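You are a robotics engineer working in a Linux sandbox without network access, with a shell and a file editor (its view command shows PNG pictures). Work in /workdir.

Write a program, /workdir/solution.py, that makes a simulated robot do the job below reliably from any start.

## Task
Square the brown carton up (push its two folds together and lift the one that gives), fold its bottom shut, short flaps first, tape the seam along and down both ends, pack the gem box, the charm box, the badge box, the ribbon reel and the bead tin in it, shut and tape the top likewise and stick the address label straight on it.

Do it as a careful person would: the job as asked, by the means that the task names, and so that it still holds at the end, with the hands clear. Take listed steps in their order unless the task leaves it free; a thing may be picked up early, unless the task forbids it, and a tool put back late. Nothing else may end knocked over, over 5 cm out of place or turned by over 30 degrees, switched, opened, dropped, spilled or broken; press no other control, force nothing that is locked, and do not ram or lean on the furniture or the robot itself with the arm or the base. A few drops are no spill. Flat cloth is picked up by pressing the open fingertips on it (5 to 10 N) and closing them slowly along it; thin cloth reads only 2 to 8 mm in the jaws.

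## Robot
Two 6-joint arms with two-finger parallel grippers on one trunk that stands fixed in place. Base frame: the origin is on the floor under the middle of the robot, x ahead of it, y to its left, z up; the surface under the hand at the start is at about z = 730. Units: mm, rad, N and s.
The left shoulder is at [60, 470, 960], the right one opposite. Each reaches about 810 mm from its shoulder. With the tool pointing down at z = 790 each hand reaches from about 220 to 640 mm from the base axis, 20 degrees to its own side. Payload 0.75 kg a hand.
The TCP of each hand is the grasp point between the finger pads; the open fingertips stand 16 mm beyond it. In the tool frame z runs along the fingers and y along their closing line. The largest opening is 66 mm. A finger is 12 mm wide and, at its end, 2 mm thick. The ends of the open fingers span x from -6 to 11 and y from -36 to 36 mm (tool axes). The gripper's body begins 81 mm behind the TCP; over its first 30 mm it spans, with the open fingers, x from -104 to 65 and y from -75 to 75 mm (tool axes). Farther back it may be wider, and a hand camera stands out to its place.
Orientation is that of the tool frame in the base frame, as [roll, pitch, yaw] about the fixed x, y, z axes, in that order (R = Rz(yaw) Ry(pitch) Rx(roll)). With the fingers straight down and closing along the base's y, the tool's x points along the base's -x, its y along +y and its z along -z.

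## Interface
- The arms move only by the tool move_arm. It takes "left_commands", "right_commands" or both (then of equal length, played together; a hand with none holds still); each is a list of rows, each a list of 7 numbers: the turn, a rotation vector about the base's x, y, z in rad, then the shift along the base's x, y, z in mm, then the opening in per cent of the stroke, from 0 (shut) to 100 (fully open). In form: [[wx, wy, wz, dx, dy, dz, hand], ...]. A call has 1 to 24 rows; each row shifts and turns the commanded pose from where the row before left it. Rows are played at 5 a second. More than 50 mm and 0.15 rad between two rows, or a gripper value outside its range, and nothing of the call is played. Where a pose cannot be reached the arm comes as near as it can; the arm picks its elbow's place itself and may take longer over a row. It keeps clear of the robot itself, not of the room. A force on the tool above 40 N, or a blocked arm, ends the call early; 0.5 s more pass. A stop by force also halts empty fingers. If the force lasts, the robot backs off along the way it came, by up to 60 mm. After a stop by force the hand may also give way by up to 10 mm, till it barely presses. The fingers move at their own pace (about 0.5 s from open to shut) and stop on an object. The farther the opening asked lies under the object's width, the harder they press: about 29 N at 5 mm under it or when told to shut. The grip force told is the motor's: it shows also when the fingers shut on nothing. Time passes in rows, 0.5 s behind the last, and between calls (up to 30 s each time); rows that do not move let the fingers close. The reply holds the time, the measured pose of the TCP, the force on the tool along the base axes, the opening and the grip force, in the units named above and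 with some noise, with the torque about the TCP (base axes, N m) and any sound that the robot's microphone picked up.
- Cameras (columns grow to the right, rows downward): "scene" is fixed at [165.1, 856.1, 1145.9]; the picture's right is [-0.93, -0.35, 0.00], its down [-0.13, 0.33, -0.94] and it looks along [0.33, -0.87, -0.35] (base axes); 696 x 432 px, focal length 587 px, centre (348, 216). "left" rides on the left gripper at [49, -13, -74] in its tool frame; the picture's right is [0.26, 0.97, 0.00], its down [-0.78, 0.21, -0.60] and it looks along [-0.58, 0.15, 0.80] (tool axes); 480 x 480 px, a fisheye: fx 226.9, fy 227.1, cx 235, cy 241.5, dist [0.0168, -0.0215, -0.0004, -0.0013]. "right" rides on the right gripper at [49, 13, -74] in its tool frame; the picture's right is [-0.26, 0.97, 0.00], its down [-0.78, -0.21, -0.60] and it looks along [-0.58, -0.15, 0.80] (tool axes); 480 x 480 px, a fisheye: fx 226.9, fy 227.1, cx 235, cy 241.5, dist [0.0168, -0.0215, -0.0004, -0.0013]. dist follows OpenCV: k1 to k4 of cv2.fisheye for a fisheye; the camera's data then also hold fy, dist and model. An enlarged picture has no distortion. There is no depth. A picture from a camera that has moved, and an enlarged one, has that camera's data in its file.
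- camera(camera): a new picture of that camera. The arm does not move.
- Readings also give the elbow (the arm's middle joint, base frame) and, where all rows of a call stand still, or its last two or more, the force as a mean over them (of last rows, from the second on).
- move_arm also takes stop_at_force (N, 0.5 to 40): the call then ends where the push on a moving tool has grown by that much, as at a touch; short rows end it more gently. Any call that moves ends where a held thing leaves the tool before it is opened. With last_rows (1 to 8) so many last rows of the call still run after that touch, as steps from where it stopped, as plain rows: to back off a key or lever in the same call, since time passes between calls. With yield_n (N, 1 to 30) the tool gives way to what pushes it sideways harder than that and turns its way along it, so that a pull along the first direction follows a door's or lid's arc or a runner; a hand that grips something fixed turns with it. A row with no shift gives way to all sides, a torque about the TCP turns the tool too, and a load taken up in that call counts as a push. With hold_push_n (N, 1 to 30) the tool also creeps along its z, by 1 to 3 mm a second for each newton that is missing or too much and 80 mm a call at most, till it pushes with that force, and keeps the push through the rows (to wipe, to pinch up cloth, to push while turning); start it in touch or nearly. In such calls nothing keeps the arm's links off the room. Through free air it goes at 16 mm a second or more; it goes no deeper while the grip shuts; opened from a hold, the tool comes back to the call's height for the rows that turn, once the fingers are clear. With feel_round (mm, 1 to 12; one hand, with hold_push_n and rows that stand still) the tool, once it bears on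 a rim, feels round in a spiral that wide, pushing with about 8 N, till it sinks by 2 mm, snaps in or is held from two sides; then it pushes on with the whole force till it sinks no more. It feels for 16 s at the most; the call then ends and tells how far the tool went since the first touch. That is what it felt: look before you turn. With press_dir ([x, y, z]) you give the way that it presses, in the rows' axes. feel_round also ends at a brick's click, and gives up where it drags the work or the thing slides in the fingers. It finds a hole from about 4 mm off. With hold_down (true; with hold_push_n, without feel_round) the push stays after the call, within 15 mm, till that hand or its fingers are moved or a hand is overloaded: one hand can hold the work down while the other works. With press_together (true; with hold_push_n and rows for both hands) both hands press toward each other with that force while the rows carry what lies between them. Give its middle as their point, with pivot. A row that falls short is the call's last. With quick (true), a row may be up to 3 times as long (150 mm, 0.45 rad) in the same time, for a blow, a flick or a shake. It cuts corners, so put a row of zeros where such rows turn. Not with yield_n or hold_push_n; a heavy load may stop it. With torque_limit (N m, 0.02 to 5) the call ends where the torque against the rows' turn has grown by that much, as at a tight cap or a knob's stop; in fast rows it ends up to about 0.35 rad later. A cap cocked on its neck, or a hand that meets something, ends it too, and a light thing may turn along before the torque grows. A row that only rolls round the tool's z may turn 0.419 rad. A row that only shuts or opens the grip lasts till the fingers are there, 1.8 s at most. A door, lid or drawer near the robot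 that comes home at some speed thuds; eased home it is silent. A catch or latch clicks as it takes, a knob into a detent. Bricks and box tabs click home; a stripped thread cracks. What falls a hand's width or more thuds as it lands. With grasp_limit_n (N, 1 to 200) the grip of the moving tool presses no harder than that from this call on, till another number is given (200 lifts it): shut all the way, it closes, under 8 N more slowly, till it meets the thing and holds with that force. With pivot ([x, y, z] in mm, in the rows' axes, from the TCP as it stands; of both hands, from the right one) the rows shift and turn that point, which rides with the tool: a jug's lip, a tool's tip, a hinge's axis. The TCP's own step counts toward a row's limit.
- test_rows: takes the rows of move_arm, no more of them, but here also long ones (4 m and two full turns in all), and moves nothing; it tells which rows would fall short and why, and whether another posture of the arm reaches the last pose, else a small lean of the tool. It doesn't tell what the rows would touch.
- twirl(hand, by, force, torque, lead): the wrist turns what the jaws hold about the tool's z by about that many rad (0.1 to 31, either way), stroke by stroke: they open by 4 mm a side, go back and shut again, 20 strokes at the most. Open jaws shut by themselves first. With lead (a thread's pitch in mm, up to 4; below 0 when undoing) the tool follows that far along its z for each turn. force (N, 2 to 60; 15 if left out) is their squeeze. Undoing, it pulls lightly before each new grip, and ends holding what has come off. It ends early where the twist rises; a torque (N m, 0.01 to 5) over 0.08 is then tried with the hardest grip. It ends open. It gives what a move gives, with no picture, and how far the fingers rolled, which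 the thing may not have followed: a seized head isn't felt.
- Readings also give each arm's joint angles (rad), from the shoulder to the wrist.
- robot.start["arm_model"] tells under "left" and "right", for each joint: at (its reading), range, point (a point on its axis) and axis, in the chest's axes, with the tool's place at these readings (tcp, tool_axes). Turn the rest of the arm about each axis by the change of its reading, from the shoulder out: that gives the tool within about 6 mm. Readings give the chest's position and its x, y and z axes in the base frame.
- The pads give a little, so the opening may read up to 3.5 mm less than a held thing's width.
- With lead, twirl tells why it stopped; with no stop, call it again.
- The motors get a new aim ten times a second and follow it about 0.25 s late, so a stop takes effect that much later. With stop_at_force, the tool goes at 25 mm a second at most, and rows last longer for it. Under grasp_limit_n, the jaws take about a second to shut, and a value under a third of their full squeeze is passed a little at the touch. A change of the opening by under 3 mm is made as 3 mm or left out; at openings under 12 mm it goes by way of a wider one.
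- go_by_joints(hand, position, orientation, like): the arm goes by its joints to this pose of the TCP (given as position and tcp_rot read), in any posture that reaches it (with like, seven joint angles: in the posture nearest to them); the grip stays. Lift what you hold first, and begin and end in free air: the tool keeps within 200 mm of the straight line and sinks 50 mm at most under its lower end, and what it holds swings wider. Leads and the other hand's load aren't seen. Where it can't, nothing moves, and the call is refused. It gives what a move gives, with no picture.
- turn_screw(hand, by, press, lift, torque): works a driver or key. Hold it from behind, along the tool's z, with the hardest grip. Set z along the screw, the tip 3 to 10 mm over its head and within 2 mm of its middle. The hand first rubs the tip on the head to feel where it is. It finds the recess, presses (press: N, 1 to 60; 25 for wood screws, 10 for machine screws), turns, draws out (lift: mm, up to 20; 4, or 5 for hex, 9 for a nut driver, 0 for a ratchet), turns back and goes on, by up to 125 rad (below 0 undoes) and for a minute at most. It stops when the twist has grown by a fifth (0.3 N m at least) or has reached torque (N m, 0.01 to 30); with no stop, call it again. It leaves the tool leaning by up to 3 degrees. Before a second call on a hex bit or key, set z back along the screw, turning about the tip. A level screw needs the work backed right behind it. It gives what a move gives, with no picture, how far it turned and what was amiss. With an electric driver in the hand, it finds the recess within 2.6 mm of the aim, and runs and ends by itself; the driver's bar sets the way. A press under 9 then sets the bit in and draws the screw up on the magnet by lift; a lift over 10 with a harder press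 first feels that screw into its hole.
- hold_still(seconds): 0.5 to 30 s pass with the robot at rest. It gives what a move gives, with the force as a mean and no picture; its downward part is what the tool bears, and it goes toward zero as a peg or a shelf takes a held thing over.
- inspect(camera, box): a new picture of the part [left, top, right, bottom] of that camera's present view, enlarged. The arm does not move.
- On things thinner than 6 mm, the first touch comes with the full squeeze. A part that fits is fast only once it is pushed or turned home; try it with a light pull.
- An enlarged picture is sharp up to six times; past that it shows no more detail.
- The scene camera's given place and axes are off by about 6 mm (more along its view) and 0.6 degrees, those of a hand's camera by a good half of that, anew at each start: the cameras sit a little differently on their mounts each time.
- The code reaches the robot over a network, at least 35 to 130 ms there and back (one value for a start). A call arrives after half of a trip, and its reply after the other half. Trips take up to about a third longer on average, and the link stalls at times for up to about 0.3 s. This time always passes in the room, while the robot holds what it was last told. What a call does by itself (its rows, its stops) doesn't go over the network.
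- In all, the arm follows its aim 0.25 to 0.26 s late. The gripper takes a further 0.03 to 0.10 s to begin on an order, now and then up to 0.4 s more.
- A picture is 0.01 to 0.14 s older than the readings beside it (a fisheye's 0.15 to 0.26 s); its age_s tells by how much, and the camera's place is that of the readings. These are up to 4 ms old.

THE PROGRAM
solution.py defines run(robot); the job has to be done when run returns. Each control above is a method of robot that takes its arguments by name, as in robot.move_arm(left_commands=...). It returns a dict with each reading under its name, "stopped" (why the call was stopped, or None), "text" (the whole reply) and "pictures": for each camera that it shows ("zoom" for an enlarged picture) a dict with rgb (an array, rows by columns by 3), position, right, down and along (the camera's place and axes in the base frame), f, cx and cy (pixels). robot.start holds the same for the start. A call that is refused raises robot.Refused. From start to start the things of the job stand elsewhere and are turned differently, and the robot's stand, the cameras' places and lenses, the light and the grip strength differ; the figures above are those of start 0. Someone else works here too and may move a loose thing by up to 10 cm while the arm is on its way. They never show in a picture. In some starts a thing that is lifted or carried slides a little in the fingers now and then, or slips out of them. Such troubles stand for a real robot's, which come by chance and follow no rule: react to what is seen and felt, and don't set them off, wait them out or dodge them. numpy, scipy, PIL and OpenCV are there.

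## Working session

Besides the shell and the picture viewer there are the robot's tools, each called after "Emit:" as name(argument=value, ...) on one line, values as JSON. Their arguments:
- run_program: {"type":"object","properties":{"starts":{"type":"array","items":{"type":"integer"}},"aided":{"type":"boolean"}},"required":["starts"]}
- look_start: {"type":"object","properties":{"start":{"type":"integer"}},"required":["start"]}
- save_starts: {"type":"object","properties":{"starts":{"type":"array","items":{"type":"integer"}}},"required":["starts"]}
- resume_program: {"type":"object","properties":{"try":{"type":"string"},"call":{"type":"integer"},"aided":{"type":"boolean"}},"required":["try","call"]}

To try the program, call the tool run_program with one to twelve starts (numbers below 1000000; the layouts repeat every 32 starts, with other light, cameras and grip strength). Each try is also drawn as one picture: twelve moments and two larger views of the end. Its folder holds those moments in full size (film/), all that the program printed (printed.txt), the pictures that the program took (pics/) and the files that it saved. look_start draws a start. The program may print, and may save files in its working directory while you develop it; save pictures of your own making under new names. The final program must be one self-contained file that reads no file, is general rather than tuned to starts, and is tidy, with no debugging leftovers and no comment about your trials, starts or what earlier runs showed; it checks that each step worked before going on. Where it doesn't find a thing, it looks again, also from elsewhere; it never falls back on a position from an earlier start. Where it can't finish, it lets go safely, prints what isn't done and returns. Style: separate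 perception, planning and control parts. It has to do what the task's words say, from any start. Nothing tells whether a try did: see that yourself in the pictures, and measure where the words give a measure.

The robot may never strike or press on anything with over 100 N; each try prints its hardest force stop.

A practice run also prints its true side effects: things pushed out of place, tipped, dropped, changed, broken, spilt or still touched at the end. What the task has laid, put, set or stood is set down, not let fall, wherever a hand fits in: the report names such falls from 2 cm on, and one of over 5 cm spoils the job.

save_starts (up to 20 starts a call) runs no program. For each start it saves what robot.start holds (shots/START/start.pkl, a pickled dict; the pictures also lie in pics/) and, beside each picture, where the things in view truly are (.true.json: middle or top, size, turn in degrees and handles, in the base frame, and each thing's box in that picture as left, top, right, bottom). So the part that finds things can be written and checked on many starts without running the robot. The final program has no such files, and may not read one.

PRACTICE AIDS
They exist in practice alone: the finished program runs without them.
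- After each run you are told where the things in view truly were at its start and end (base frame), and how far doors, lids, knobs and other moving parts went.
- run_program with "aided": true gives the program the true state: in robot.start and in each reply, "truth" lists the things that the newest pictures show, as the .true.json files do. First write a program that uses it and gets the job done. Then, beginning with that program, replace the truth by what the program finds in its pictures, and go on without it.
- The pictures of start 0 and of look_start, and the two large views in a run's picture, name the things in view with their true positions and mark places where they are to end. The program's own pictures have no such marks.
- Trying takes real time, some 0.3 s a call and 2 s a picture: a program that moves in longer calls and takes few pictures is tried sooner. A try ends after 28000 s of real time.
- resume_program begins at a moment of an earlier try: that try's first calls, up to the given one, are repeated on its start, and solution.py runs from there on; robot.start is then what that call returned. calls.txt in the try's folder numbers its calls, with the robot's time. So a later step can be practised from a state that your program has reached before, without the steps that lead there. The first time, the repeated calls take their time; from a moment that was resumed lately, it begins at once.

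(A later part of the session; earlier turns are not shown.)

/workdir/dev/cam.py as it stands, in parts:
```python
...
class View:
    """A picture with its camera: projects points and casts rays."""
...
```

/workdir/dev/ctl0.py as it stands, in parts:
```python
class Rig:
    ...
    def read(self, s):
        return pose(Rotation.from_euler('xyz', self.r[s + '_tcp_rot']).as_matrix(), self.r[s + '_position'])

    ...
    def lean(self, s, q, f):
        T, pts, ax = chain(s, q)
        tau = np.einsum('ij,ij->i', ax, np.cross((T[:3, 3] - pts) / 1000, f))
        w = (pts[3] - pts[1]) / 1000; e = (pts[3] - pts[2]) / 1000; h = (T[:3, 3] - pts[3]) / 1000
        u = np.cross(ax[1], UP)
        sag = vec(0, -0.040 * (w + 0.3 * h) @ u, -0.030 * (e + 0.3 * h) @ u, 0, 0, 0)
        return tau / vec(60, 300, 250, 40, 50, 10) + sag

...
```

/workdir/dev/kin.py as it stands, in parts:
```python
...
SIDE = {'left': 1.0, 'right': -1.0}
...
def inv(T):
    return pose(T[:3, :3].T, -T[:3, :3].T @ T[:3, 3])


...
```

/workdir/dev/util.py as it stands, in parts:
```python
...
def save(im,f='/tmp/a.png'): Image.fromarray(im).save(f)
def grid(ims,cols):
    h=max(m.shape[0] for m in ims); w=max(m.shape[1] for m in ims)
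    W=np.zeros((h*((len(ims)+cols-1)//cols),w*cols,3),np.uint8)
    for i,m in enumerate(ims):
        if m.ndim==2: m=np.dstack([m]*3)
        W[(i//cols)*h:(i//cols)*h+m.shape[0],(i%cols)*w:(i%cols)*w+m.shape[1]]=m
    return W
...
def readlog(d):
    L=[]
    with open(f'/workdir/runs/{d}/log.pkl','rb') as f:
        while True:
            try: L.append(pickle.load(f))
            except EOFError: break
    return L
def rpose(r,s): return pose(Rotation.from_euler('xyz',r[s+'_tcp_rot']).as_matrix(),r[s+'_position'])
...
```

View /workdir/start0/pics/000_scene.png

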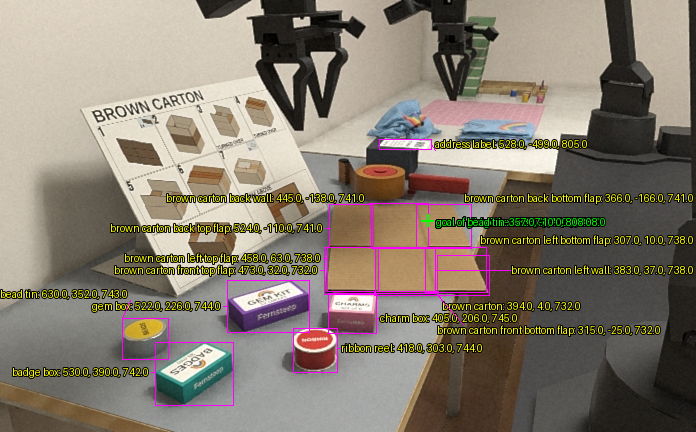

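```bash
cd /workdir; cat tab.py; cat dev/util.py; cat dev/sfm.py; cat dev/t4.py; cat dev/e_cal.py; cat dev/mk.sh last.sh
```

```text
import json,glob,pickle
for i in range(32):
    T={}
    for c in ('scene','left','right'):
        for t in json.load(open(f'shots/{i}/pics/000_{c}.true.json'))['things']: T[t['name']]=t
    d=pickle.load(open(f'shots/{i}/start.pkl','rb'))
    def f(n):
        t=T.get(n)
        if not t: return '-'
        c=t.get('centre',t.get('top'))
        return '%d,%d,%d/%d'%(c[0],c[1],c[2],t.get('yaw',0))
    print(i,f('brown carton'),T['brown carton']['size'] if 'brown carton' in T else '', '|',' '.join(f(n)[:] for n in('gem box','charm box','badge box','ribbon reel','bead tin')),'|',f('address label'), [n for n in T if 'carton' not in n and n not in('gem box','charm box','badge box','ribbon reel','bead tin','address label')])
import json,glob,pickle,os,sys
exec(open('/workdir/dev/kin.py').read()); exec(open('/workdir/dev/cam.py').read())
from PIL import Image
def loadpic(f):
    f=f[:-4] if f.endswith('.png') else f
    d=json.load(open(f+'.json')); d['rgb']=np.array(Image.open(f+'.png').convert('RGB')); return d
def truth(i):
    T={}
    for c in ('scene','left','right'):
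        for t in json.load(open(f'/workdir/shots/{i}/pics/000_{c}.true.json'))['things']: T[t['name']]=t
    return T
def save(im,f='/tmp/a.png'): Image.fromarray(im).save(f)
def grid(ims,cols):
    h=max(m.shape[0] for m in ims); w=max(m.shape[1] for m in ims)
    W=np.zeros((h*((len(ims)+cols-1)//cols),w*cols,3),np.uint8)
    for i,m in enumerate(ims):
        if m.ndim==2: m=np.dstack([m]*3)
        W[(i//cols)*h:(i//cols)*h+m.shape[0],(i%cols)*w:(i%cols)*w+m.shape[1]]=m
    return W
def poly(im,v,pts,col=(0,255,0),closed=True,s=1):
    pts=np.asarray(pts,float)
    if closed: pts=np.vstack([pts,pts[:1]])
    q=np.vstack([np.linspace(a,b,12) for a,b in zip(pts[:-1],pts[1:])])
    px=(v.project(q)+0.5)*s-0.5
    cv2.polylines(im,[np.round(px*16).astype(np.int32)],False,col,1,cv2.LINE_AA,4)
def readlog(d):
    L=[]
    with open(f'/workdir/runs/{d}/log.pkl','rb') as f:
        while True:
            try: L.append(pickle.load(f))
            except EOFError: break
    return L
def rpose(r,s): return pose(Rotation.from_euler('xyz',r[s+'_tcp_rot']).as_matrix(),r[s+'_position'])
def rq(r,s): return np.delete(r[s+'_joint angles'],2)
def torques(s,r):
    T,pts,ax=chain(s,rq(r,s)); F=np.array(r[s+'_force']); M=np.array(r[s+'_torque'])
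    return np.array([a@(np.cross((T[:3,3]-p)/1000,F)+M) for p,a in zip(pts,ax)])
np.set_printoptions(precision=3,suppress=True,linewidth=200)
def picfiles(d):
    """call number -> picture file"""
    fs=sorted(f for f in glob.glob(f'/workdir/runs/{d}/pics/*.png') if not os.path.basename(f).startswith('000_'))
    fs.sort(key=lambda f:int(os.path.basename(f).split('_')[0]))
    ns=[n for n,name,kw,r in readlog(d) if name in('camera','inspect')]
    return dict(zip(ns,fs[-len(ns):] if len(fs)>len(ns) else fs))
def ortho(v,z,xr,yr,s=2.0,gridstep=20):
    xs=np.arange(xr[1],xr[0],-1/s); ys=np.arange(yr[1],yr[0],-1/s)
    X,Y=np.meshgrid(xs,ys,indexing='ij'); P=np.dstack([X,Y,np.full_like(X,z)])
    px=v.project(P).astype(np.float32); im=cv2.remap(v.rgb,px[...,0],px[...,1],cv2.INTER_CUBIC)
    if gridstep:
        for x in np.arange(math.ceil(xr[0]/gridstep)*gridstep,xr[1],gridstep):
            r=int((xr[1]-x)*s); im[r:r+1,::4]=(0,255,0); cv2.putText(im,str(int(x)),(2,r-2),0,0.35,(255,255,0),1)
        for y in np.arange(math.ceil(yr[0]/gridstep)*gridstep,yr[1],gridstep):
            c=int((yr[1]-y)*s); im[::4,c:c+1]=(0,255,0); cv2.putText(im,str(int(y)),(c+2,10),0,0.35,(255,255,0),1)
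    return im
from util import *
from scipy.sparse import lil_matrix
import scipy.sparse as sp, scipy.sparse.linalg as spl
def ortho(v,z,x0=150,x1=900,y0=-750,y1=750,res=1.0):
    X,Y=np.meshgrid(np.arange(x0,x1,res),np.arange(y0,y1,res),indexing='ij')
    px=v.project(np.dstack([X,Y,np.full_like(X,z)])).astype(np.float32)
    im=cv2.remap(v.rgb,px[...,0],px[...,1],cv2.INTER_CUBIC)
    return im,px
def feats(v):
    im,px=ortho(v,750,res=1.25)
    g=cv2.cvtColor(im,cv2.COLOR_RGB2GRAY)
    ok=(np.hypot(px[...,0]-235,px[...,1]-241)<225)
    dark=cv2.morphologyEx((cv2.GaussianBlur(im.max(2),(0,0),1)<62).astype(np.uint8),cv2.MORPH_OPEN,np.ones((7,7)))
    ok&=~(cv2.dilate(dark,np.ones((15,15)))>0)
    sift=cv2.SIFT_create(1500,contrastThreshold=0.015)
    kp=sift.detect(g,ok.astype(np.uint8))
    seen=set();k2=[]
    for k in kp:
        key=(round(k.pt[0]),round(k.pt[1]))
        if key in seen or k.size>25: continue
        seen.add(key);k.angle=0;k2.append(k)
    kp,de=sift.compute(g,k2)
    p=np.array([k.pt for k in kp],np.float32)-0.25
    uv=cv2.remap(px,p[None,:,0],p[None,:,1],cv2.INTER_LINEAR)[0]
    return p*1.25,uv,de
def tracks(views):
    F=[feats(v) for v in views]; par={}
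    def find(a):
        while par.setdefault(a,a)!=a: a=par[a]
        return a
    for i in range(len(F)):
        for j in range(i):
            a,b=F[i],F[j]
            D=np.sqrt(np.maximum((a[2]**2).sum(1)[:,None]+(b[2]**2).sum(1)[None]-2*a[2]@b[2].T,0))
            D[np.linalg.norm(a[0][:,None]-b[0][None],axis=2)>90]=1e3
            o=np.argsort(D,1)[:,:2]; r=np.arange(len(D))
            m=(D[r,o[:,0]]<0.7*D[r,o[:,1]])&(D[r,o[:,0]]<220)&(D.argmin(0)[o[:,0]]==r)
            ia,ib=r[m],o[m,0]
            if len(ia)<10: continue
            H,inl=cv2.findHomography(a[0][ia],b[0][ib],cv2.RANSAC,8.0)
            if H is None or inl.sum()<8: continue
            for x,y in zip(ia[inl[:,0]>0],ib[inl[:,0]>0]): par[find((i,x))]=find((j,y))
    G={}
    for a in list(par): G.setdefault(find(a),[]).append(a)
    obs=[]
    k=0
    for t in G.values():
        if len(t)<3 or len(set(i for i,_ in t))<len(t): continue
        for i,x in t: obs.append((i,k,*F[i][1][x]))
        k+=1
    return np.array(obs)
def ba(views,obs,iters=30):
    ci=obs[:,0].astype(int);pi=obs[:,1].astype(int);uv=obs[:,2:]
    nc=len(views);npnt=pi.max()+1
    X=np.zeros((npnt,3));
    for c,p,u in zip(ci,pi,uv): X[p]+=views[c].on_plane(u,750.)
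    X/=np.bincount(pi)[:,None]
    R0=np.array([v.T[:3,:3] for v in views]);P0=np.array([v.eye for v in views])
    C=np.zeros((nc,6));v0=views[0]
    rays=np.array([views[c].own_rays(u) for c,u in zip(ci,uv)])
    def res(C,X):
        R=Rotation.from_rotvec(C[:,:3]).as_matrix()@R0
        d=np.einsum('ni,nij->nj',X[pi]-(P0+C[:,3:])[ci],R[ci]); d/=np.linalg.norm(d,axis=1,keepdims=True)
        return (d-rays)*227
    for it in range(iters):
        r=res(C,X); e=np.linalg.norm(r,axis=1); sc=max(0.5,12*0.7**it); w=1/np.sqrt(1+(e/sc)**2)/0.3
        rows=[];cols=[];vals=[];n=len(r)
        for k in range(9):
            C2=C.copy();X2=X.copy();h=1e-5 if k<3 else 1e-3
            if k<6:C2[:,k]+=h
            else:X2[:,k-6]+=h
            J=(res(C2,X2)-r)/h*w[:,None]
            rows.append(np.arange(3*n));cols.append(np.repeat(ci*6+k if k<6 else nc*6+pi*3+k-6,3));vals.append(J.ravel())
        J=sp.csr_matrix((np.concatenate(vals),(np.concatenate(rows),np.concatenate(cols))))
        pw=np.r_[np.tile([1/0.1]*3+[1/15]*3,nc),np.tile([0,0,1/100],npnt)]**2
        x=np.r_[C.ravel(),(X-[0,0,750]).ravel()]
        H=(J.T@J+sp.diags(pw+1e-6)).tocsc(); g=J.T@(r*w[:,None]).ravel()+pw*x
        dx=-spl.spsolve(H,g); C+=dx[:nc*6].reshape(-1,6); X+=dx[nc*6:].reshape(-1,3)
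    e=np.linalg.norm(res(C,X),axis=1)
    R=Rotation.from_rotvec(C[:,:3]).as_matrix()@R0
    return [pose(a,b) for a,b in zip(R,P0+C[:,3:])],X,e
if __name__=='__main__':
  for d in sys.argv[1:]:
    PF=picfiles(d); L=readlog(d); views=[];meta=[]
    for n,name,kw,r in L:
        if name=='hold_still': st=r
        if name=='camera':
            s=kw['camera']; views.append(View(loadpic(PF[n]))); meta.append((s,st))
    t=time.time();obs=tracks(views); print(len(obs),obs[:,1].max(),np.bincount(obs[:,0].astype(int)),time.time()-t)
    Ts,X,e=ba(views,obs); print('median',np.median(e),(e<1).mean(),time.time()-t)
    pickle.dump((meta,[v.T for v in views],Ts,X,obs,e),open(f'/tmp/sfm_{d}.pkl','wb'))
from util import *
def gtorque(s,q):
    T,pts,ax=chain(s,q)
    masses=[(0.8,(pts[1]+pts[2])/2+0.25*(pts[2]-pts[1]),2),(0.75,pts[2]+0.55*(pts[3]-pts[2]),3),(0.9,apply(T,(0,0,-130)),6)]
    tau=np.zeros(6)
    for m,c,n in masses:
        for j in range(n): tau[j]+=ax[j]@np.cross((c-pts[j])/1000,vec(0,0,-9.81*m))
    return tau
for d in sys.argv[1:]:
    meta,T0,Ts,X,obs,e=pickle.load(open(f'/tmp/sfm_{d}.pkl','rb'))
    good=np.bincount(obs[e<1,0].astype(int),minlength=len(Ts))
    D=[]
    for (s,r),A,B,n in zip(meta,T0,Ts,good):
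        if n<22: continue
        H=rpose(r,s); q=joints_for(s,H,rq(r,s)); D.append((s,q,inv(H)@A,B,gtorque(s,q),n,torques(s,r)))
    for mode in (0,1,2):
        def res(x,full=False):
            G=pose(Rotation.from_rotvec(x[:3]).as_matrix(),x[3:6]); out=[]
            for s,q,M,B,tg,n,tq in D:
                k=7+(12 if s=='right' else 0)
                qq=q+x[k:k+6]
                if mode>=1: qq=qq+x[31:37]*tg
                if mode>=2: qq=qq+x[37:43]*np.tanh(tg/0.1)
                C=chain(s,qq)[0]@M@pose(Rotation.from_rotvec(x[k+6:k+9]).as_matrix(),x[k+9:k+12])
                B2=B.copy(); B2[:3,3]=(B[:3,3]-[400,0,750])*(1+x[6])
                B2=G@B2; B2[:3,3]+=[400,0,750]
                # error as seen 300 mm below the camera
                dr=rotvec(B2[:3,:3]@C[:3,:3].T)
                out.append(np.r_[np.degrees(dr)/0.3,(B2[:3,3]-C[:3,3]+np.cross(dr,vec(450,C[1,3],750)-C[:3,3]))/1.0])
            out=np.array(out)
            if full: return out*[.3,.3,.3,1,1,1]
            pri=np.r_[x[7:13]/0.05,x[19:25]/0.05,x[13:16]/0.006,x[25:28]/0.006,x[16:19]/3,x[28:31]/3,x[31:]/0.03]
            return np.r_[out.ravel(),pri]
        o=least_squares(res,np.zeros(43),loss='soft_l1',x_scale=np.r_[[.01]*3,[1]*3,.01,([.01]*9+[1]*3)*2,[.01]*12]); x=o.x
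        print(d,mode,'cost %.0f'%o.cost,'rms',res(x,True).std(0).round(2),'scale %.3f'%x[6])
        print('   L',np.degrees(x[7:16]).round(1),x[16:19].round(1),' R',np.degrees(x[19:28]).round(1),x[28:31].round(1))
        if mode: print('   c',np.degrees(x[31:37]).round(2),'b',np.degrees(x[37:43]).round(2))

def run(robot):
    robot=_Log(robot); g=Rig(robot); rng=np.random.default_rng(1)
    for k in range(26):
        P={}
        for s in SIDE:
            while True:
                p=vec(rng.uniform(270,480),SIDE[s]*rng.uniform(150,420),rng.uniform(900,1050))
                if k%3==0 and s=='left': p[1]=rng.uniform(20,150)
                if k%3==1 and s=='right': p[1]=-rng.uniform(20,150)
                R=rot((rng.normal(),rng.normal(),0),rng.uniform(0,40))@rz(rng.uniform(-100,100)-SIDE[s]*20)@DOWN
                T=pose(R,p); q=joints_for(s,T)
                if q is None or q[2]<0.6 or q[4]<0.4 or q[4]>2.0 or abs(q[5])>2.7: continue
                if any(joints_for(s,blend(g.cmd[s],T,a)) is None for a in np.linspace(0,1,9)): continue
                w=p-R[:,2]*200
                if SIDE[s]*w[1]<(130 if SIDE[s]*p[1]>150 else 60): continue
                P[s]=T;break
        if abs(P['left'][1,3]-P['right'][1,3])<300: continue
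        g.play(P,grip={'left':100,'right':100})
        robot.hold_still(seconds=0.5)
        robot.camera(camera='left'); robot.camera(camera='right')
#!/bin/bash
cd /workdir/dev; cat "$@" > /workdir/solution.py; python3 -m py_compile /workdir/solution.py
#!/bin/bash
# montage of the zoom pictures of the newest run: cols scale [pattern]
rm -f /tmp/a.png; d=$(ls -dt /workdir/runs/*/ | head -1); echo $d
python3 /workdir/mont.py $1 $2 $(ls $d/pics/*${3:-zoom}*.png | sort -V | tail -${4:-12})
```

```bash
cd /workdir; python3 tab.py 2>&1 | head -70; ls shots/0 shots/0/pics; python3 -c "
import json
d=json.load(open('shots/0/pics/000_scene.true.json'))
print(type(d))
for t in (d if isinstance(d,list) else d.get('things',d)): print(t)
" | cut -c1-420
```

```text
0 394,4,732/-70 [220.0, 91.0, 4.0] | 522,226,744/-125 405,206,745/-165 530,390,742/77 418,303,744/28 630,352,743/-41 | 528,-499,805/-85 []
1 460,80,732/-90 [220.0, 91.0, 4.0] | 380,421,744/-55 486,463,745/130 359,238,742/-20 455,284,744/162 622,427,743/68 | 515,-440,805/-90 []
2 437,45,732/-86 [220.0, 91.0, 4.0] | 398,228,744/-85 423,451,745/91 495,272,742/-82 557,412,744/-83 686,324,743/-31 | 604,-438,805/-82 []
3 384,59,732/-96 [220.0, 91.0, 4.0] | 659,331,744/94 564,140,745/-97 390,361,742/51 526,383,744/-166 419,257,743/-93 | 586,-508,805/-66 []
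4 427,111,732/-94 [220.0, 91.0, 4.0] | 463,371,744/110 310,347,745/-115 704,374,742/48 297,439,744/98 558,297,743/119 | 407,-413,805/-87 ['red tape gun']
5 -  | 390,335,744/-2 377,521,745/-125 522,406,742/-9 552,277,744/14 694,366,743/143 | 515,-390,805/-90 ['red tape gun']
6 410,80,732/-90 [220.0, 91.0, 4.0] | 299,367,744/-98 442,356,745/-160 472,459,742/-96 456,235,744/127 530,365,743/-54 | 465,-440,805/-90 []
7 415,16,732/-104 [220.0, 91.0, 4.0] | 396,229,744/-23 651,185,745/30 578,360,742/158 338,322,744/28 498,259,743/176 | 564,-560,805/-68 []
8 -  | 417,300,744/-100 321,249,745/93 635,272,742/77 516,250,744/134 650,412,743/116 | 438,-436,805/-117 ['red tape gun']
9 352,102,732/-85 [220.0, 91.0, 4.0] | 604,423,744/-27 321,440,745/-134 311,325,742/103 488,322,744/100 476,444,743/-26 | 414,-429,805/-99 []
10 441,167,732/-91 [220.0, 91.0, 4.0] | 373,451,744/99 493,550,745/-12 592,493,742/-174 337,330,744/-76 476,433,743/-14 | 505,-348,805/-72 []
11 495,28,732/-93 [220.0, 91.0, 4.0] | 385,216,744/175 494,231,745/77 403,356,742/177 588,197,744/-126 618,304,743/-9 | 571,-505,805/-79 ['red tape gun']
12 385,105,732/-90 [220.0, 91.0, 4.0] | 451,353,744/0 318,367,745/-172 319,457,742/173 573,270,744/-140 436,457,743/-86 | 563,-411,805/-61 []
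13 446,95,732/-92 [220.0, 91.0, 4.0] | 553,309,744/-119 381,313,745/71 408,404,742/171 428,500,744/73 657,392,743/45 | 516,-407,805/-90 []
14 410,80,732/-90 [220.0, 91.0, 4.0] | 322,265,744/-103 431,222,745/1 518,441,742/-107 587,164,744/-3 635,334,743/-147 | 465,-440,805/-90 []
15 410,-20,732/-90 [220.0, 91.0, 4.0] | 331,149,744/173 296,335,745/89 385,370,742/-43 521,327,744/79 437,219,743/-29 | 465,-540,805/-90 []
16 438,46,732/-83 [220.0, 91.0, 4.0] | 333,238,744/-107 577,395,745/-19 404,422,742/88 479,414,744/102 479,310,743/-2 | 484,-441,805/-78 []
17 459,4,732/-82 [220.0, 91.0, 4.0] | 506,368,744/-128 377,311,745/-159 649,259,742/90 470,170,744/-107 568,231,743/-24 | 417,-503,805/-86 []
18 421,69,732/-77 [220.0, 91.0, 4.0] | 365,424,744/169 556,332,745/84 474,367,742/111 699,321,744/105 456,263,743/158 | 509,-444,805/-82 []
19 410,130,732/-90 [220.0, 91.0, 4.0] | 363,338,744/-138 323,523,745/122 532,503,742/-162 432,445,744/43 580,166,743/-35 | 465,-390,805/-90 []
20 497,153,732/-90 [220.0, 91.0, 4.0] | 492,360,744/-69 395,320,745/142 442,476,742/62 616,470,744/37 610,353,743/-42 | 619,-338,805/-115 []
21 363,108,732/-56 [220.0, 91.0, 4.0] | 374,385,744/98 282,503,745/77 478,476,742/102 - 614,390,743/-147 | 393,-419,805/-85 ['red tape gun']
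22 -  | 326,370,744/60 336,481,745/-43 578,489,742/143 434,458,744/-143 612,350,743/10 | 502,-389,805/-100 []
23 410,-8,732/-104 [220.0, 91.0, 4.0] | 379,187,744/27 323,292,745/110 432,325,742/57 575,300,744/42 538,213,743/84 | 395,-534,805/-87 []
24 380,114,732/-91 [220.0, 91.0, 4.0] | 428,314,744/135 441,425,745/28 549,430,742/-106 330,478,744/-72 677,406,743/133 | 569,-393,805/-100 []
25 424,10,732/-85 [220.0, 91.0, 4.0] | 569,353,744/35 316,201,745/-57 390,303,742/-89 453,217,744/178 328,406,743/77 | 459,-507,805/-65 []
26 -  | 371,394,744/31 478,531,745/27 501,394,742/-144 292,517,744/-20 581,527,743/2 | 548,-354,805/-65 ['red tape gun']
27 399,41,732/-90 [220.0, 91.0, 4.0] | 393,254,744/60 499,218,745/-150 527,338,742/-1 592,258,744/-39 494,422,743/-53 | 536,-490,805/-107 []
28 347,50,732/-81 [220.0, 91.0, 4.0] | 384,289,744/117 286,401,745/0 546,426,742/150 395,440,744/81 533,136,743/61 | 488,-439,805/-89 []
29 464,43,732/-84 [220.0, 91.0, 4.0] | 414,327,744/179 351,424,745/-157 332,242,742/9 558,435,744/151 460,454,743/-151 | 398,-436,805/-88 []
30 404,58,732/-70 [220.0, 91.0, 4.0] | 375,344,744/82 391,237,745/78 487,395,742/-45 492,257,744/134 604,422,743/-43 | 406,-463,805/-89 []
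31 411,148,732/-82 [220.0, 91.0, 4.0] | 482,330,744/-179 322,341,745/3 573,229,742/62 480,472,744/145 320,473,743/180 | 471,-403,805/-68 []
shots/0:
pics
start.pkl

shots/0/pics:
000_left.json
000_left.png
000_left.true.json
000_right.json
000_right.png
000_right.true.json
000_scene.json
000_scene.png
000_scene.true.json
<class 'dict'>
{'name': 'brown carton', 'centre': [394.0, 4.0, 732.0], 'size': [220.0, 91.0, 4.0], 'yaw': -70.0, 'tilt': 0, 'foot_top_z': [730.0, 733.0], 'box': [374, 291, 438, 295]}
{'name': 'gem box', 'centre': [522.0, 226.0, 744.0], 'size': [100.0, 50.0, 28.0], 'yaw': -125.0, 'tilt': 0, 'foot_top_z': [730.0, 758.0], 'box': [227, 280, 309, 332]}
{'name': 'brown carton inside', 'top': [357.0, -10.0, 808.0], 'size': [208.0, 138.0], 'yaw': -70.0}
{'name': 'charm box', 'centre': [405.0, 206.0, 745.0], 'size': [60.0, 50.0, 30.0], 'yaw': -165.0, 'tilt': 0, 'foot_top_z': [730.0, 760.0], 'box': [328, 293, 376, 333]}
{'name': 'badge box', 'centre': [530.0, 390.0, 742.0], 'size': [75.0, 45.0, 25.0], 'yaw': 77.0, 'tilt': 0, 'foot_top_z': [730.0, 755.0], 'box': [155, 342, 233, 405]}
{'name': 'ribbon reel', 'centre': [418.0, 303.0, 744.0], 'size': [52.0, 52.0, 28.0], 'yaw': 28.0, 'tilt': 0, 'foot_top_z': [730.0, 758.0], 'box': [293, 328, 337, 372]}
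{'name': 'bead tin', 'centre': [630.0, 352.0, 743.0], 'size': [54.0, 54.0, 26.0], 'yaw': -41.0, 'tilt': 0, 'foot_top_z': [730.0, 756.0], 'box': [122, 318, 168, 359]}
{'name': 'address label', 'centre': [528.0, -499.0, 805.0], 'size': [76.0, 114.0, 0.0], 'yaw': -85.0, 'tilt': 0, 'foot_top_z': [804.0, 806.0], 'box': [379, 139, 431, 149]}
{'name': 'brown carton back bottom flap', 'centre': [366.0, -166.0, 741.0], 'handles': [[349.0, -209.0, 741.0]], 'moves': 'turns', 'axis': [0.33, -0.94, 0.0], 'pivot': [402.0, -153.0, 741.0], 'now': 0.0, 'shut_open': [90.0, 0.0], 'box': [416, 204, 471, 248]}
{'name': 'brown carton front bottom flap', 'centre': [315.0, -25.0, 732.0], 'handles': [[275.0, -1.0, 732.0]], 'moves': 'turns', 'axis': [-0.33, 0.94, 0.0], 'pivot': [351.0, -12.0, 732.0], 'now': 0.0, 'shut_open': [90.0, 0.0], 'box': [437, 255, 489, 295]}
{'name': 'brown carton left bottom flap', 'centre': [307.0, 10.0, 738.0], 'handles': [[287.0, -23.0, 739.0]], 'moves': 'turns', 'axis': [0.33, -0.94, 0.03], 'pivot': [343.0, 23.0, 738.0], 'now': 0.0, 'shut_open': [90.0, 0.0], 'box': [425, 247, 486, 292]}
{'name': 'brown carton back wall', 'centre': [445.0, -138.0, 741.0], 'moves': 'turns', 'axis': [-0.94, -0.33, 0.0], 'pivot': [481.0, -241.0, 739.0], 'now': 178.0, 'shut_open': [90.0, 0.0], 'box': [371, 203, 428, 248]}
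{'name': 'brown carton left wall', 'centre': [383.0, 37.0, 738.0], 'moves': 'turns', 'axis': [-0.94, -0.33, 0.0], 'pivot': [408.0, -34.0, 739.0], 'now': 2.0, 'shut_open': [90.0, 0.0], 'box': [375, 247, 435, 293]}
{'name': 'brown carton back top flap', 'centre': [524.0, -110.0, 741.0], 'handles': [[552.0, -100.0, 741.0]], 'moves': 'turns', 'axis': [-0.33, 0.94, 0.0], 'pivot': [488.0, -122.0, 741.0], 'now': 0.0, 'shut_open': [90.0, 0.0], 'box': [329, 204, 373, 247]}
{'name': 'brown carton front top flap', 'centre': [473.0, 32.0, 732.0], 'handles': [[501.0, 42.0, 732.0]], 'moves': 'turns', 'axis': [0.33, -0.94, 0.0], 'pivot': [437.0, 19.0, 732.0], 'now': 0.0, 'shut_open': [90.0, 0.0], 'box': [324, 247, 375, 294]}
{'name': 'brown carton left top flap', 'centre': [458.0, 63.0, 738.0], 'handles': [[486.0, 73.0, 738.0]], 'moves': 'turns', 'axis': [-0.33, 0.94, -0.03], 'pivot': [422.0, 51.0, 738.0], 'now': 0.0, 'shut_open': [90.0, 0.0], 'box': [327, 247, 378, 291]}
```

```bash
cd /workdir/dev
python3 - <<'E'
exec(open('util.py').read())
L=readlog('006_start1')
for n,name,kw,r in L[:5]:
    print(n,name,{k:(v if k!='text' else v[:0]) for k,v in r.items() if k not in('truth','arm_model') and not k.startswith('right')})
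import json
print(json.load(open('/workdir/shots/0/pics/000_left.true.json')).keys())
for i in range(0,32,3):
    d=pickle.load(open(f'/workdir/shots/{i}/start.pkl','rb'))
    o=[]
    for s in SIDE:
        p=d['pictures'][s]; M=inv(rpose(d,s))@View(p).T
        o+=[M[:3,3],M[:3,2],p['f'],p['cx'],p['cy']]
    print(i,*o,d['chest position'],d['left_width'])
E
```

```text
0 start {'stopped': None, 'text': '', 't': 0.0, 'left_position': [397.3, 327.5, 1038.4], 'left_tcp_rot': [3.135, -0.017, 3.14], 'left_force': [-0.2, 1.5, 0.2], 'left_torque': [-0.03, 0.02, -0.02], 'left_width': 66.0, 'left_finger_force': 0.1, 'left_joint angles': [0.4, 0.037, 0.0, 1.599, 0.0, 1.525, 0.396], 'left_elbow': [125.0, 442.2, 1257.9], 'chest position': [-0.1, 0.0, 959.8], 'chest axes': [[1.0, 0.0, 0.0], [0.0, 1.0, 0.0], [0.0, 0.0, 1.0]], 'pictures': {'scene': {'position': array([ -82.6, 1368.3, 1862. ]), 'right': array([-0.894, -0.448,  0.   ]), 'down': array([-0.278,  0.554, -0.785]), 'along': array([ 0.352, -0.702, -0.619]), 'f': 593.5, 'cx': 348.0, 'cy': 216.0, 'age_s': 0.04}, 'right': {'position': array([ 303.3,   -3.8, 1082.6]), 'right': array([ 0.248,  0.969, -0.024]), 'down': array([ 0.785, -0.187,  0.59 ]), 'along': array([ 0.567, -0.165, -0.807]), 'f': 226.9, 'cx': 235.0, 'cy': 241.5, 'fy': 227.1, 'dist': array([ 0.017, -0.021, -0.   , -0.001]), 'model': 'fisheye', 'age_s': 0.203}, 'left': {'position': array([ 351.1,  314. , 1113.7]), 'right': array([-0.254,  0.967,  0.01 ]), 'down': array([0.786, 0.2  , 0.584]), 'along': array([ 0.563,  0.156, -0.811]), 'f': 226.9, 'cx': 235.0, 'cy': 241.5, 'fy': 227.1, 'dist': array([ 0.017, -0.021, -0.   , -0.001]), 'model': 'fisheye', 'age_s': 0.184}}}
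1 move_arm {'stopped': None, 'text': '', 't': 2.0, 'left_position': [384.0, 93.6, 1009.1], 'left_tcp_rot': [-2.986, 0.127, 2.649], 'left_force': [-7.9, 9.3, -3.4], 'left_torque': [0.19, 0.06, 0.07], 'left_width': 66.0, 'left_finger_force': 0.1, 'left_joint angles': [0.817, 0.365, 0.0, 1.253, 0.11, 1.354, 0.298], 'left_elbow': [171.0, 351.0, 1218.8], "left joints allow a turn about the tool's z of": [3.316, -2.618], 'chest position': [-0.1, 0.0, 959.8], 'chest axes': [[1.0, 0.0, 0.0], [0.0, 1.0, 0.0], [0.0, 0.0, 1.0]], 'pictures': {}}
2 hold_still {'stopped': None, 'text': '', 't': 3.1, 'left_position': [384.6, 93.1, 1008.6], 'left_tcp_rot': [-2.984, 0.129, 2.649], 'left_force': [-8.4, 8.8, -3.5], 'left_mean force': [-8.5, 9.12, -3.11], 'left_torque': [0.16, 0.08, 0.1], 'left_width': 66.0, 'left_finger_force': 0.0, 'left_joint angles': [0.817, 0.368, 0.0, 1.251, 0.11, 1.353, 0.298], 'left_elbow': [172.1, 351.0, 1218.9], 'chest position': [-0.1, 0.0, 959.8], 'chest axes': [[1.0, 0.0, 0.0], [0.0, 1.0, 0.0], [0.0, 0.0, 1.0]], 'pictures': {}}
3 camera {'stopped': None, 'text': '', 'taken': '', 'pictures': {'left': {'position': array([ 334.1,  119.2, 1077.2]), 'right': array([ 0.245,  0.952, -0.183]), 'down': array([ 0.754, -0.068,  0.653]), 'along': array([ 0.609, -0.298, -0.735]), 'f': 226.9, 'cx': 235.0, 'cy': 241.5, 'fy': 227.1, 'dist': array([ 0.017, -0.021, -0.   , -0.001]), 'model': 'fisheye', 'age_s': 0.187}}}
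4 camera {'stopped': None, 'text': '', 'taken': '', 'pictures': {'right': {'position': array([ 246.3, -247.8, 1011.9]), 'right': array([-0.038,  0.982, -0.185]), 'down': array([0.813, 0.138, 0.566]), 'along': array([ 0.581, -0.129, -0.803]), 'f': 226.9, 'cx': 235.0, 'cy': 241.5, 'fy': 227.1, 'dist': array([ 0.017, -0.021, -0.   , -0.001]), 'model': 'fisheye', 'age_s': 0.194}}}
dict_keys(['time_s', 'things'])
0 [ 49.3   -11.938 -74.382] [-0.577  0.155  0.802] 226.9 235.0 241.5 [ 48.762  12.695 -75.16 ] [-0.578 -0.152  0.802] 226.9 235.0 241.5 [0.1, -0.0, 960.1] 65.9
3 [ 47.772 -12.511 -74.242] [-0.576  0.153  0.803] 226.9 235.0 241.5 [ 48.844  12.797 -74.989] [-0.577 -0.152  0.802] 226.9 235.0 241.5 [-0.0, 0.1, 960.0] 66.1
6 [ 49.079 -11.736 -74.537] [-0.577  0.153  0.802] 226.9 235.0 241.5 [ 48.955  12.869 -75.243] [-0.577 -0.153  0.803] 226.9 235.0 241.5 [-0.0, 0.1, 960.1] 66.1
9 [ 48.187 -12.182 -74.246] [-0.579  0.152  0.801] 226.9 235.0 241.5 [ 48.573  12.868 -74.851] [-0.578 -0.154  0.801] 226.9 235.0 241.5 [0.1, 0.0, 959.8] 65.9
12 [ 48.298 -12.36  -74.266] [-0.577  0.154  0.802] 226.9 235.0 241.5 [ 48.605  12.95  -74.89 ] [-0.577 -0.15   0.803] 226.9 235.0 241.5 [0.0, -0.1, 960.0] 66.0
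15 [ 47.728 -12.736 -74.053] [-0.575  0.153  0.803] 226.9 235.0 241.5 [ 49.189  12.708 -74.578] [-0.575 -0.152  0.804] 226.9 235.0 241.5 [0.0, -0.2, 959.8] 65.9
18 [ 48.047 -11.837 -74.198] [-0.577  0.152  0.803] 226.9 235.0 241.5 [ 48.563  12.443 -75.186] [-0.576 -0.154  0.803] 226.9 235.0 241.5 [0.1, 0.1, 960.1] 66.0
21 [ 49.459 -12.458 -73.967] [-0.577  0.152  0.802] 226.9 235.0 241.5 [ 48.73   12.669 -75.093] [-0.576 -0.153  0.803] 226.9 235.0 241.5 [-0.1, 0.0, 960.0] 66.0
24 [ 45.702 -11.414 -70.752] [-0.577  0.154  0.802] 226.9 235.0 241.5 [ 48.797  13.166 -75.103] [-0.576 -0.152  0.803] 226.9 235.0 241.5 [-0.0, 0.0, 959.8] 66.0
27 [ 49.4   -11.989 -74.406] [-0.575  0.152  0.804] 226.9 235.0 241.5 [ 48.458  12.671 -75.006] [-0.575 -0.153  0.804] 226.9 235.0 241.5 [0.0, -0.1, 960.1] 66.1
30 [ 47.898 -13.533 -74.366] [-0.577  0.154  0.802] 226.9 235.0 241.5 [ 48.643  12.97  -74.98 ] [-0.577 -0.152  0.803] 226.9 235.0 241.5 [-0.1, -0.0, 959.9] 66.1
```

```bash
cd /workdir/dev; python3 - <<'E'
exec(open('util.py').read())
ims=[np.array(Image.open(f'/workdir/shots/{i}/pics/000_{c}.png').convert('RGB').resize((360,360))) for i in (3,10,20,26) for c in ('left','right')]
save(grid(ims,4))
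E
```

```text
(no output)
```

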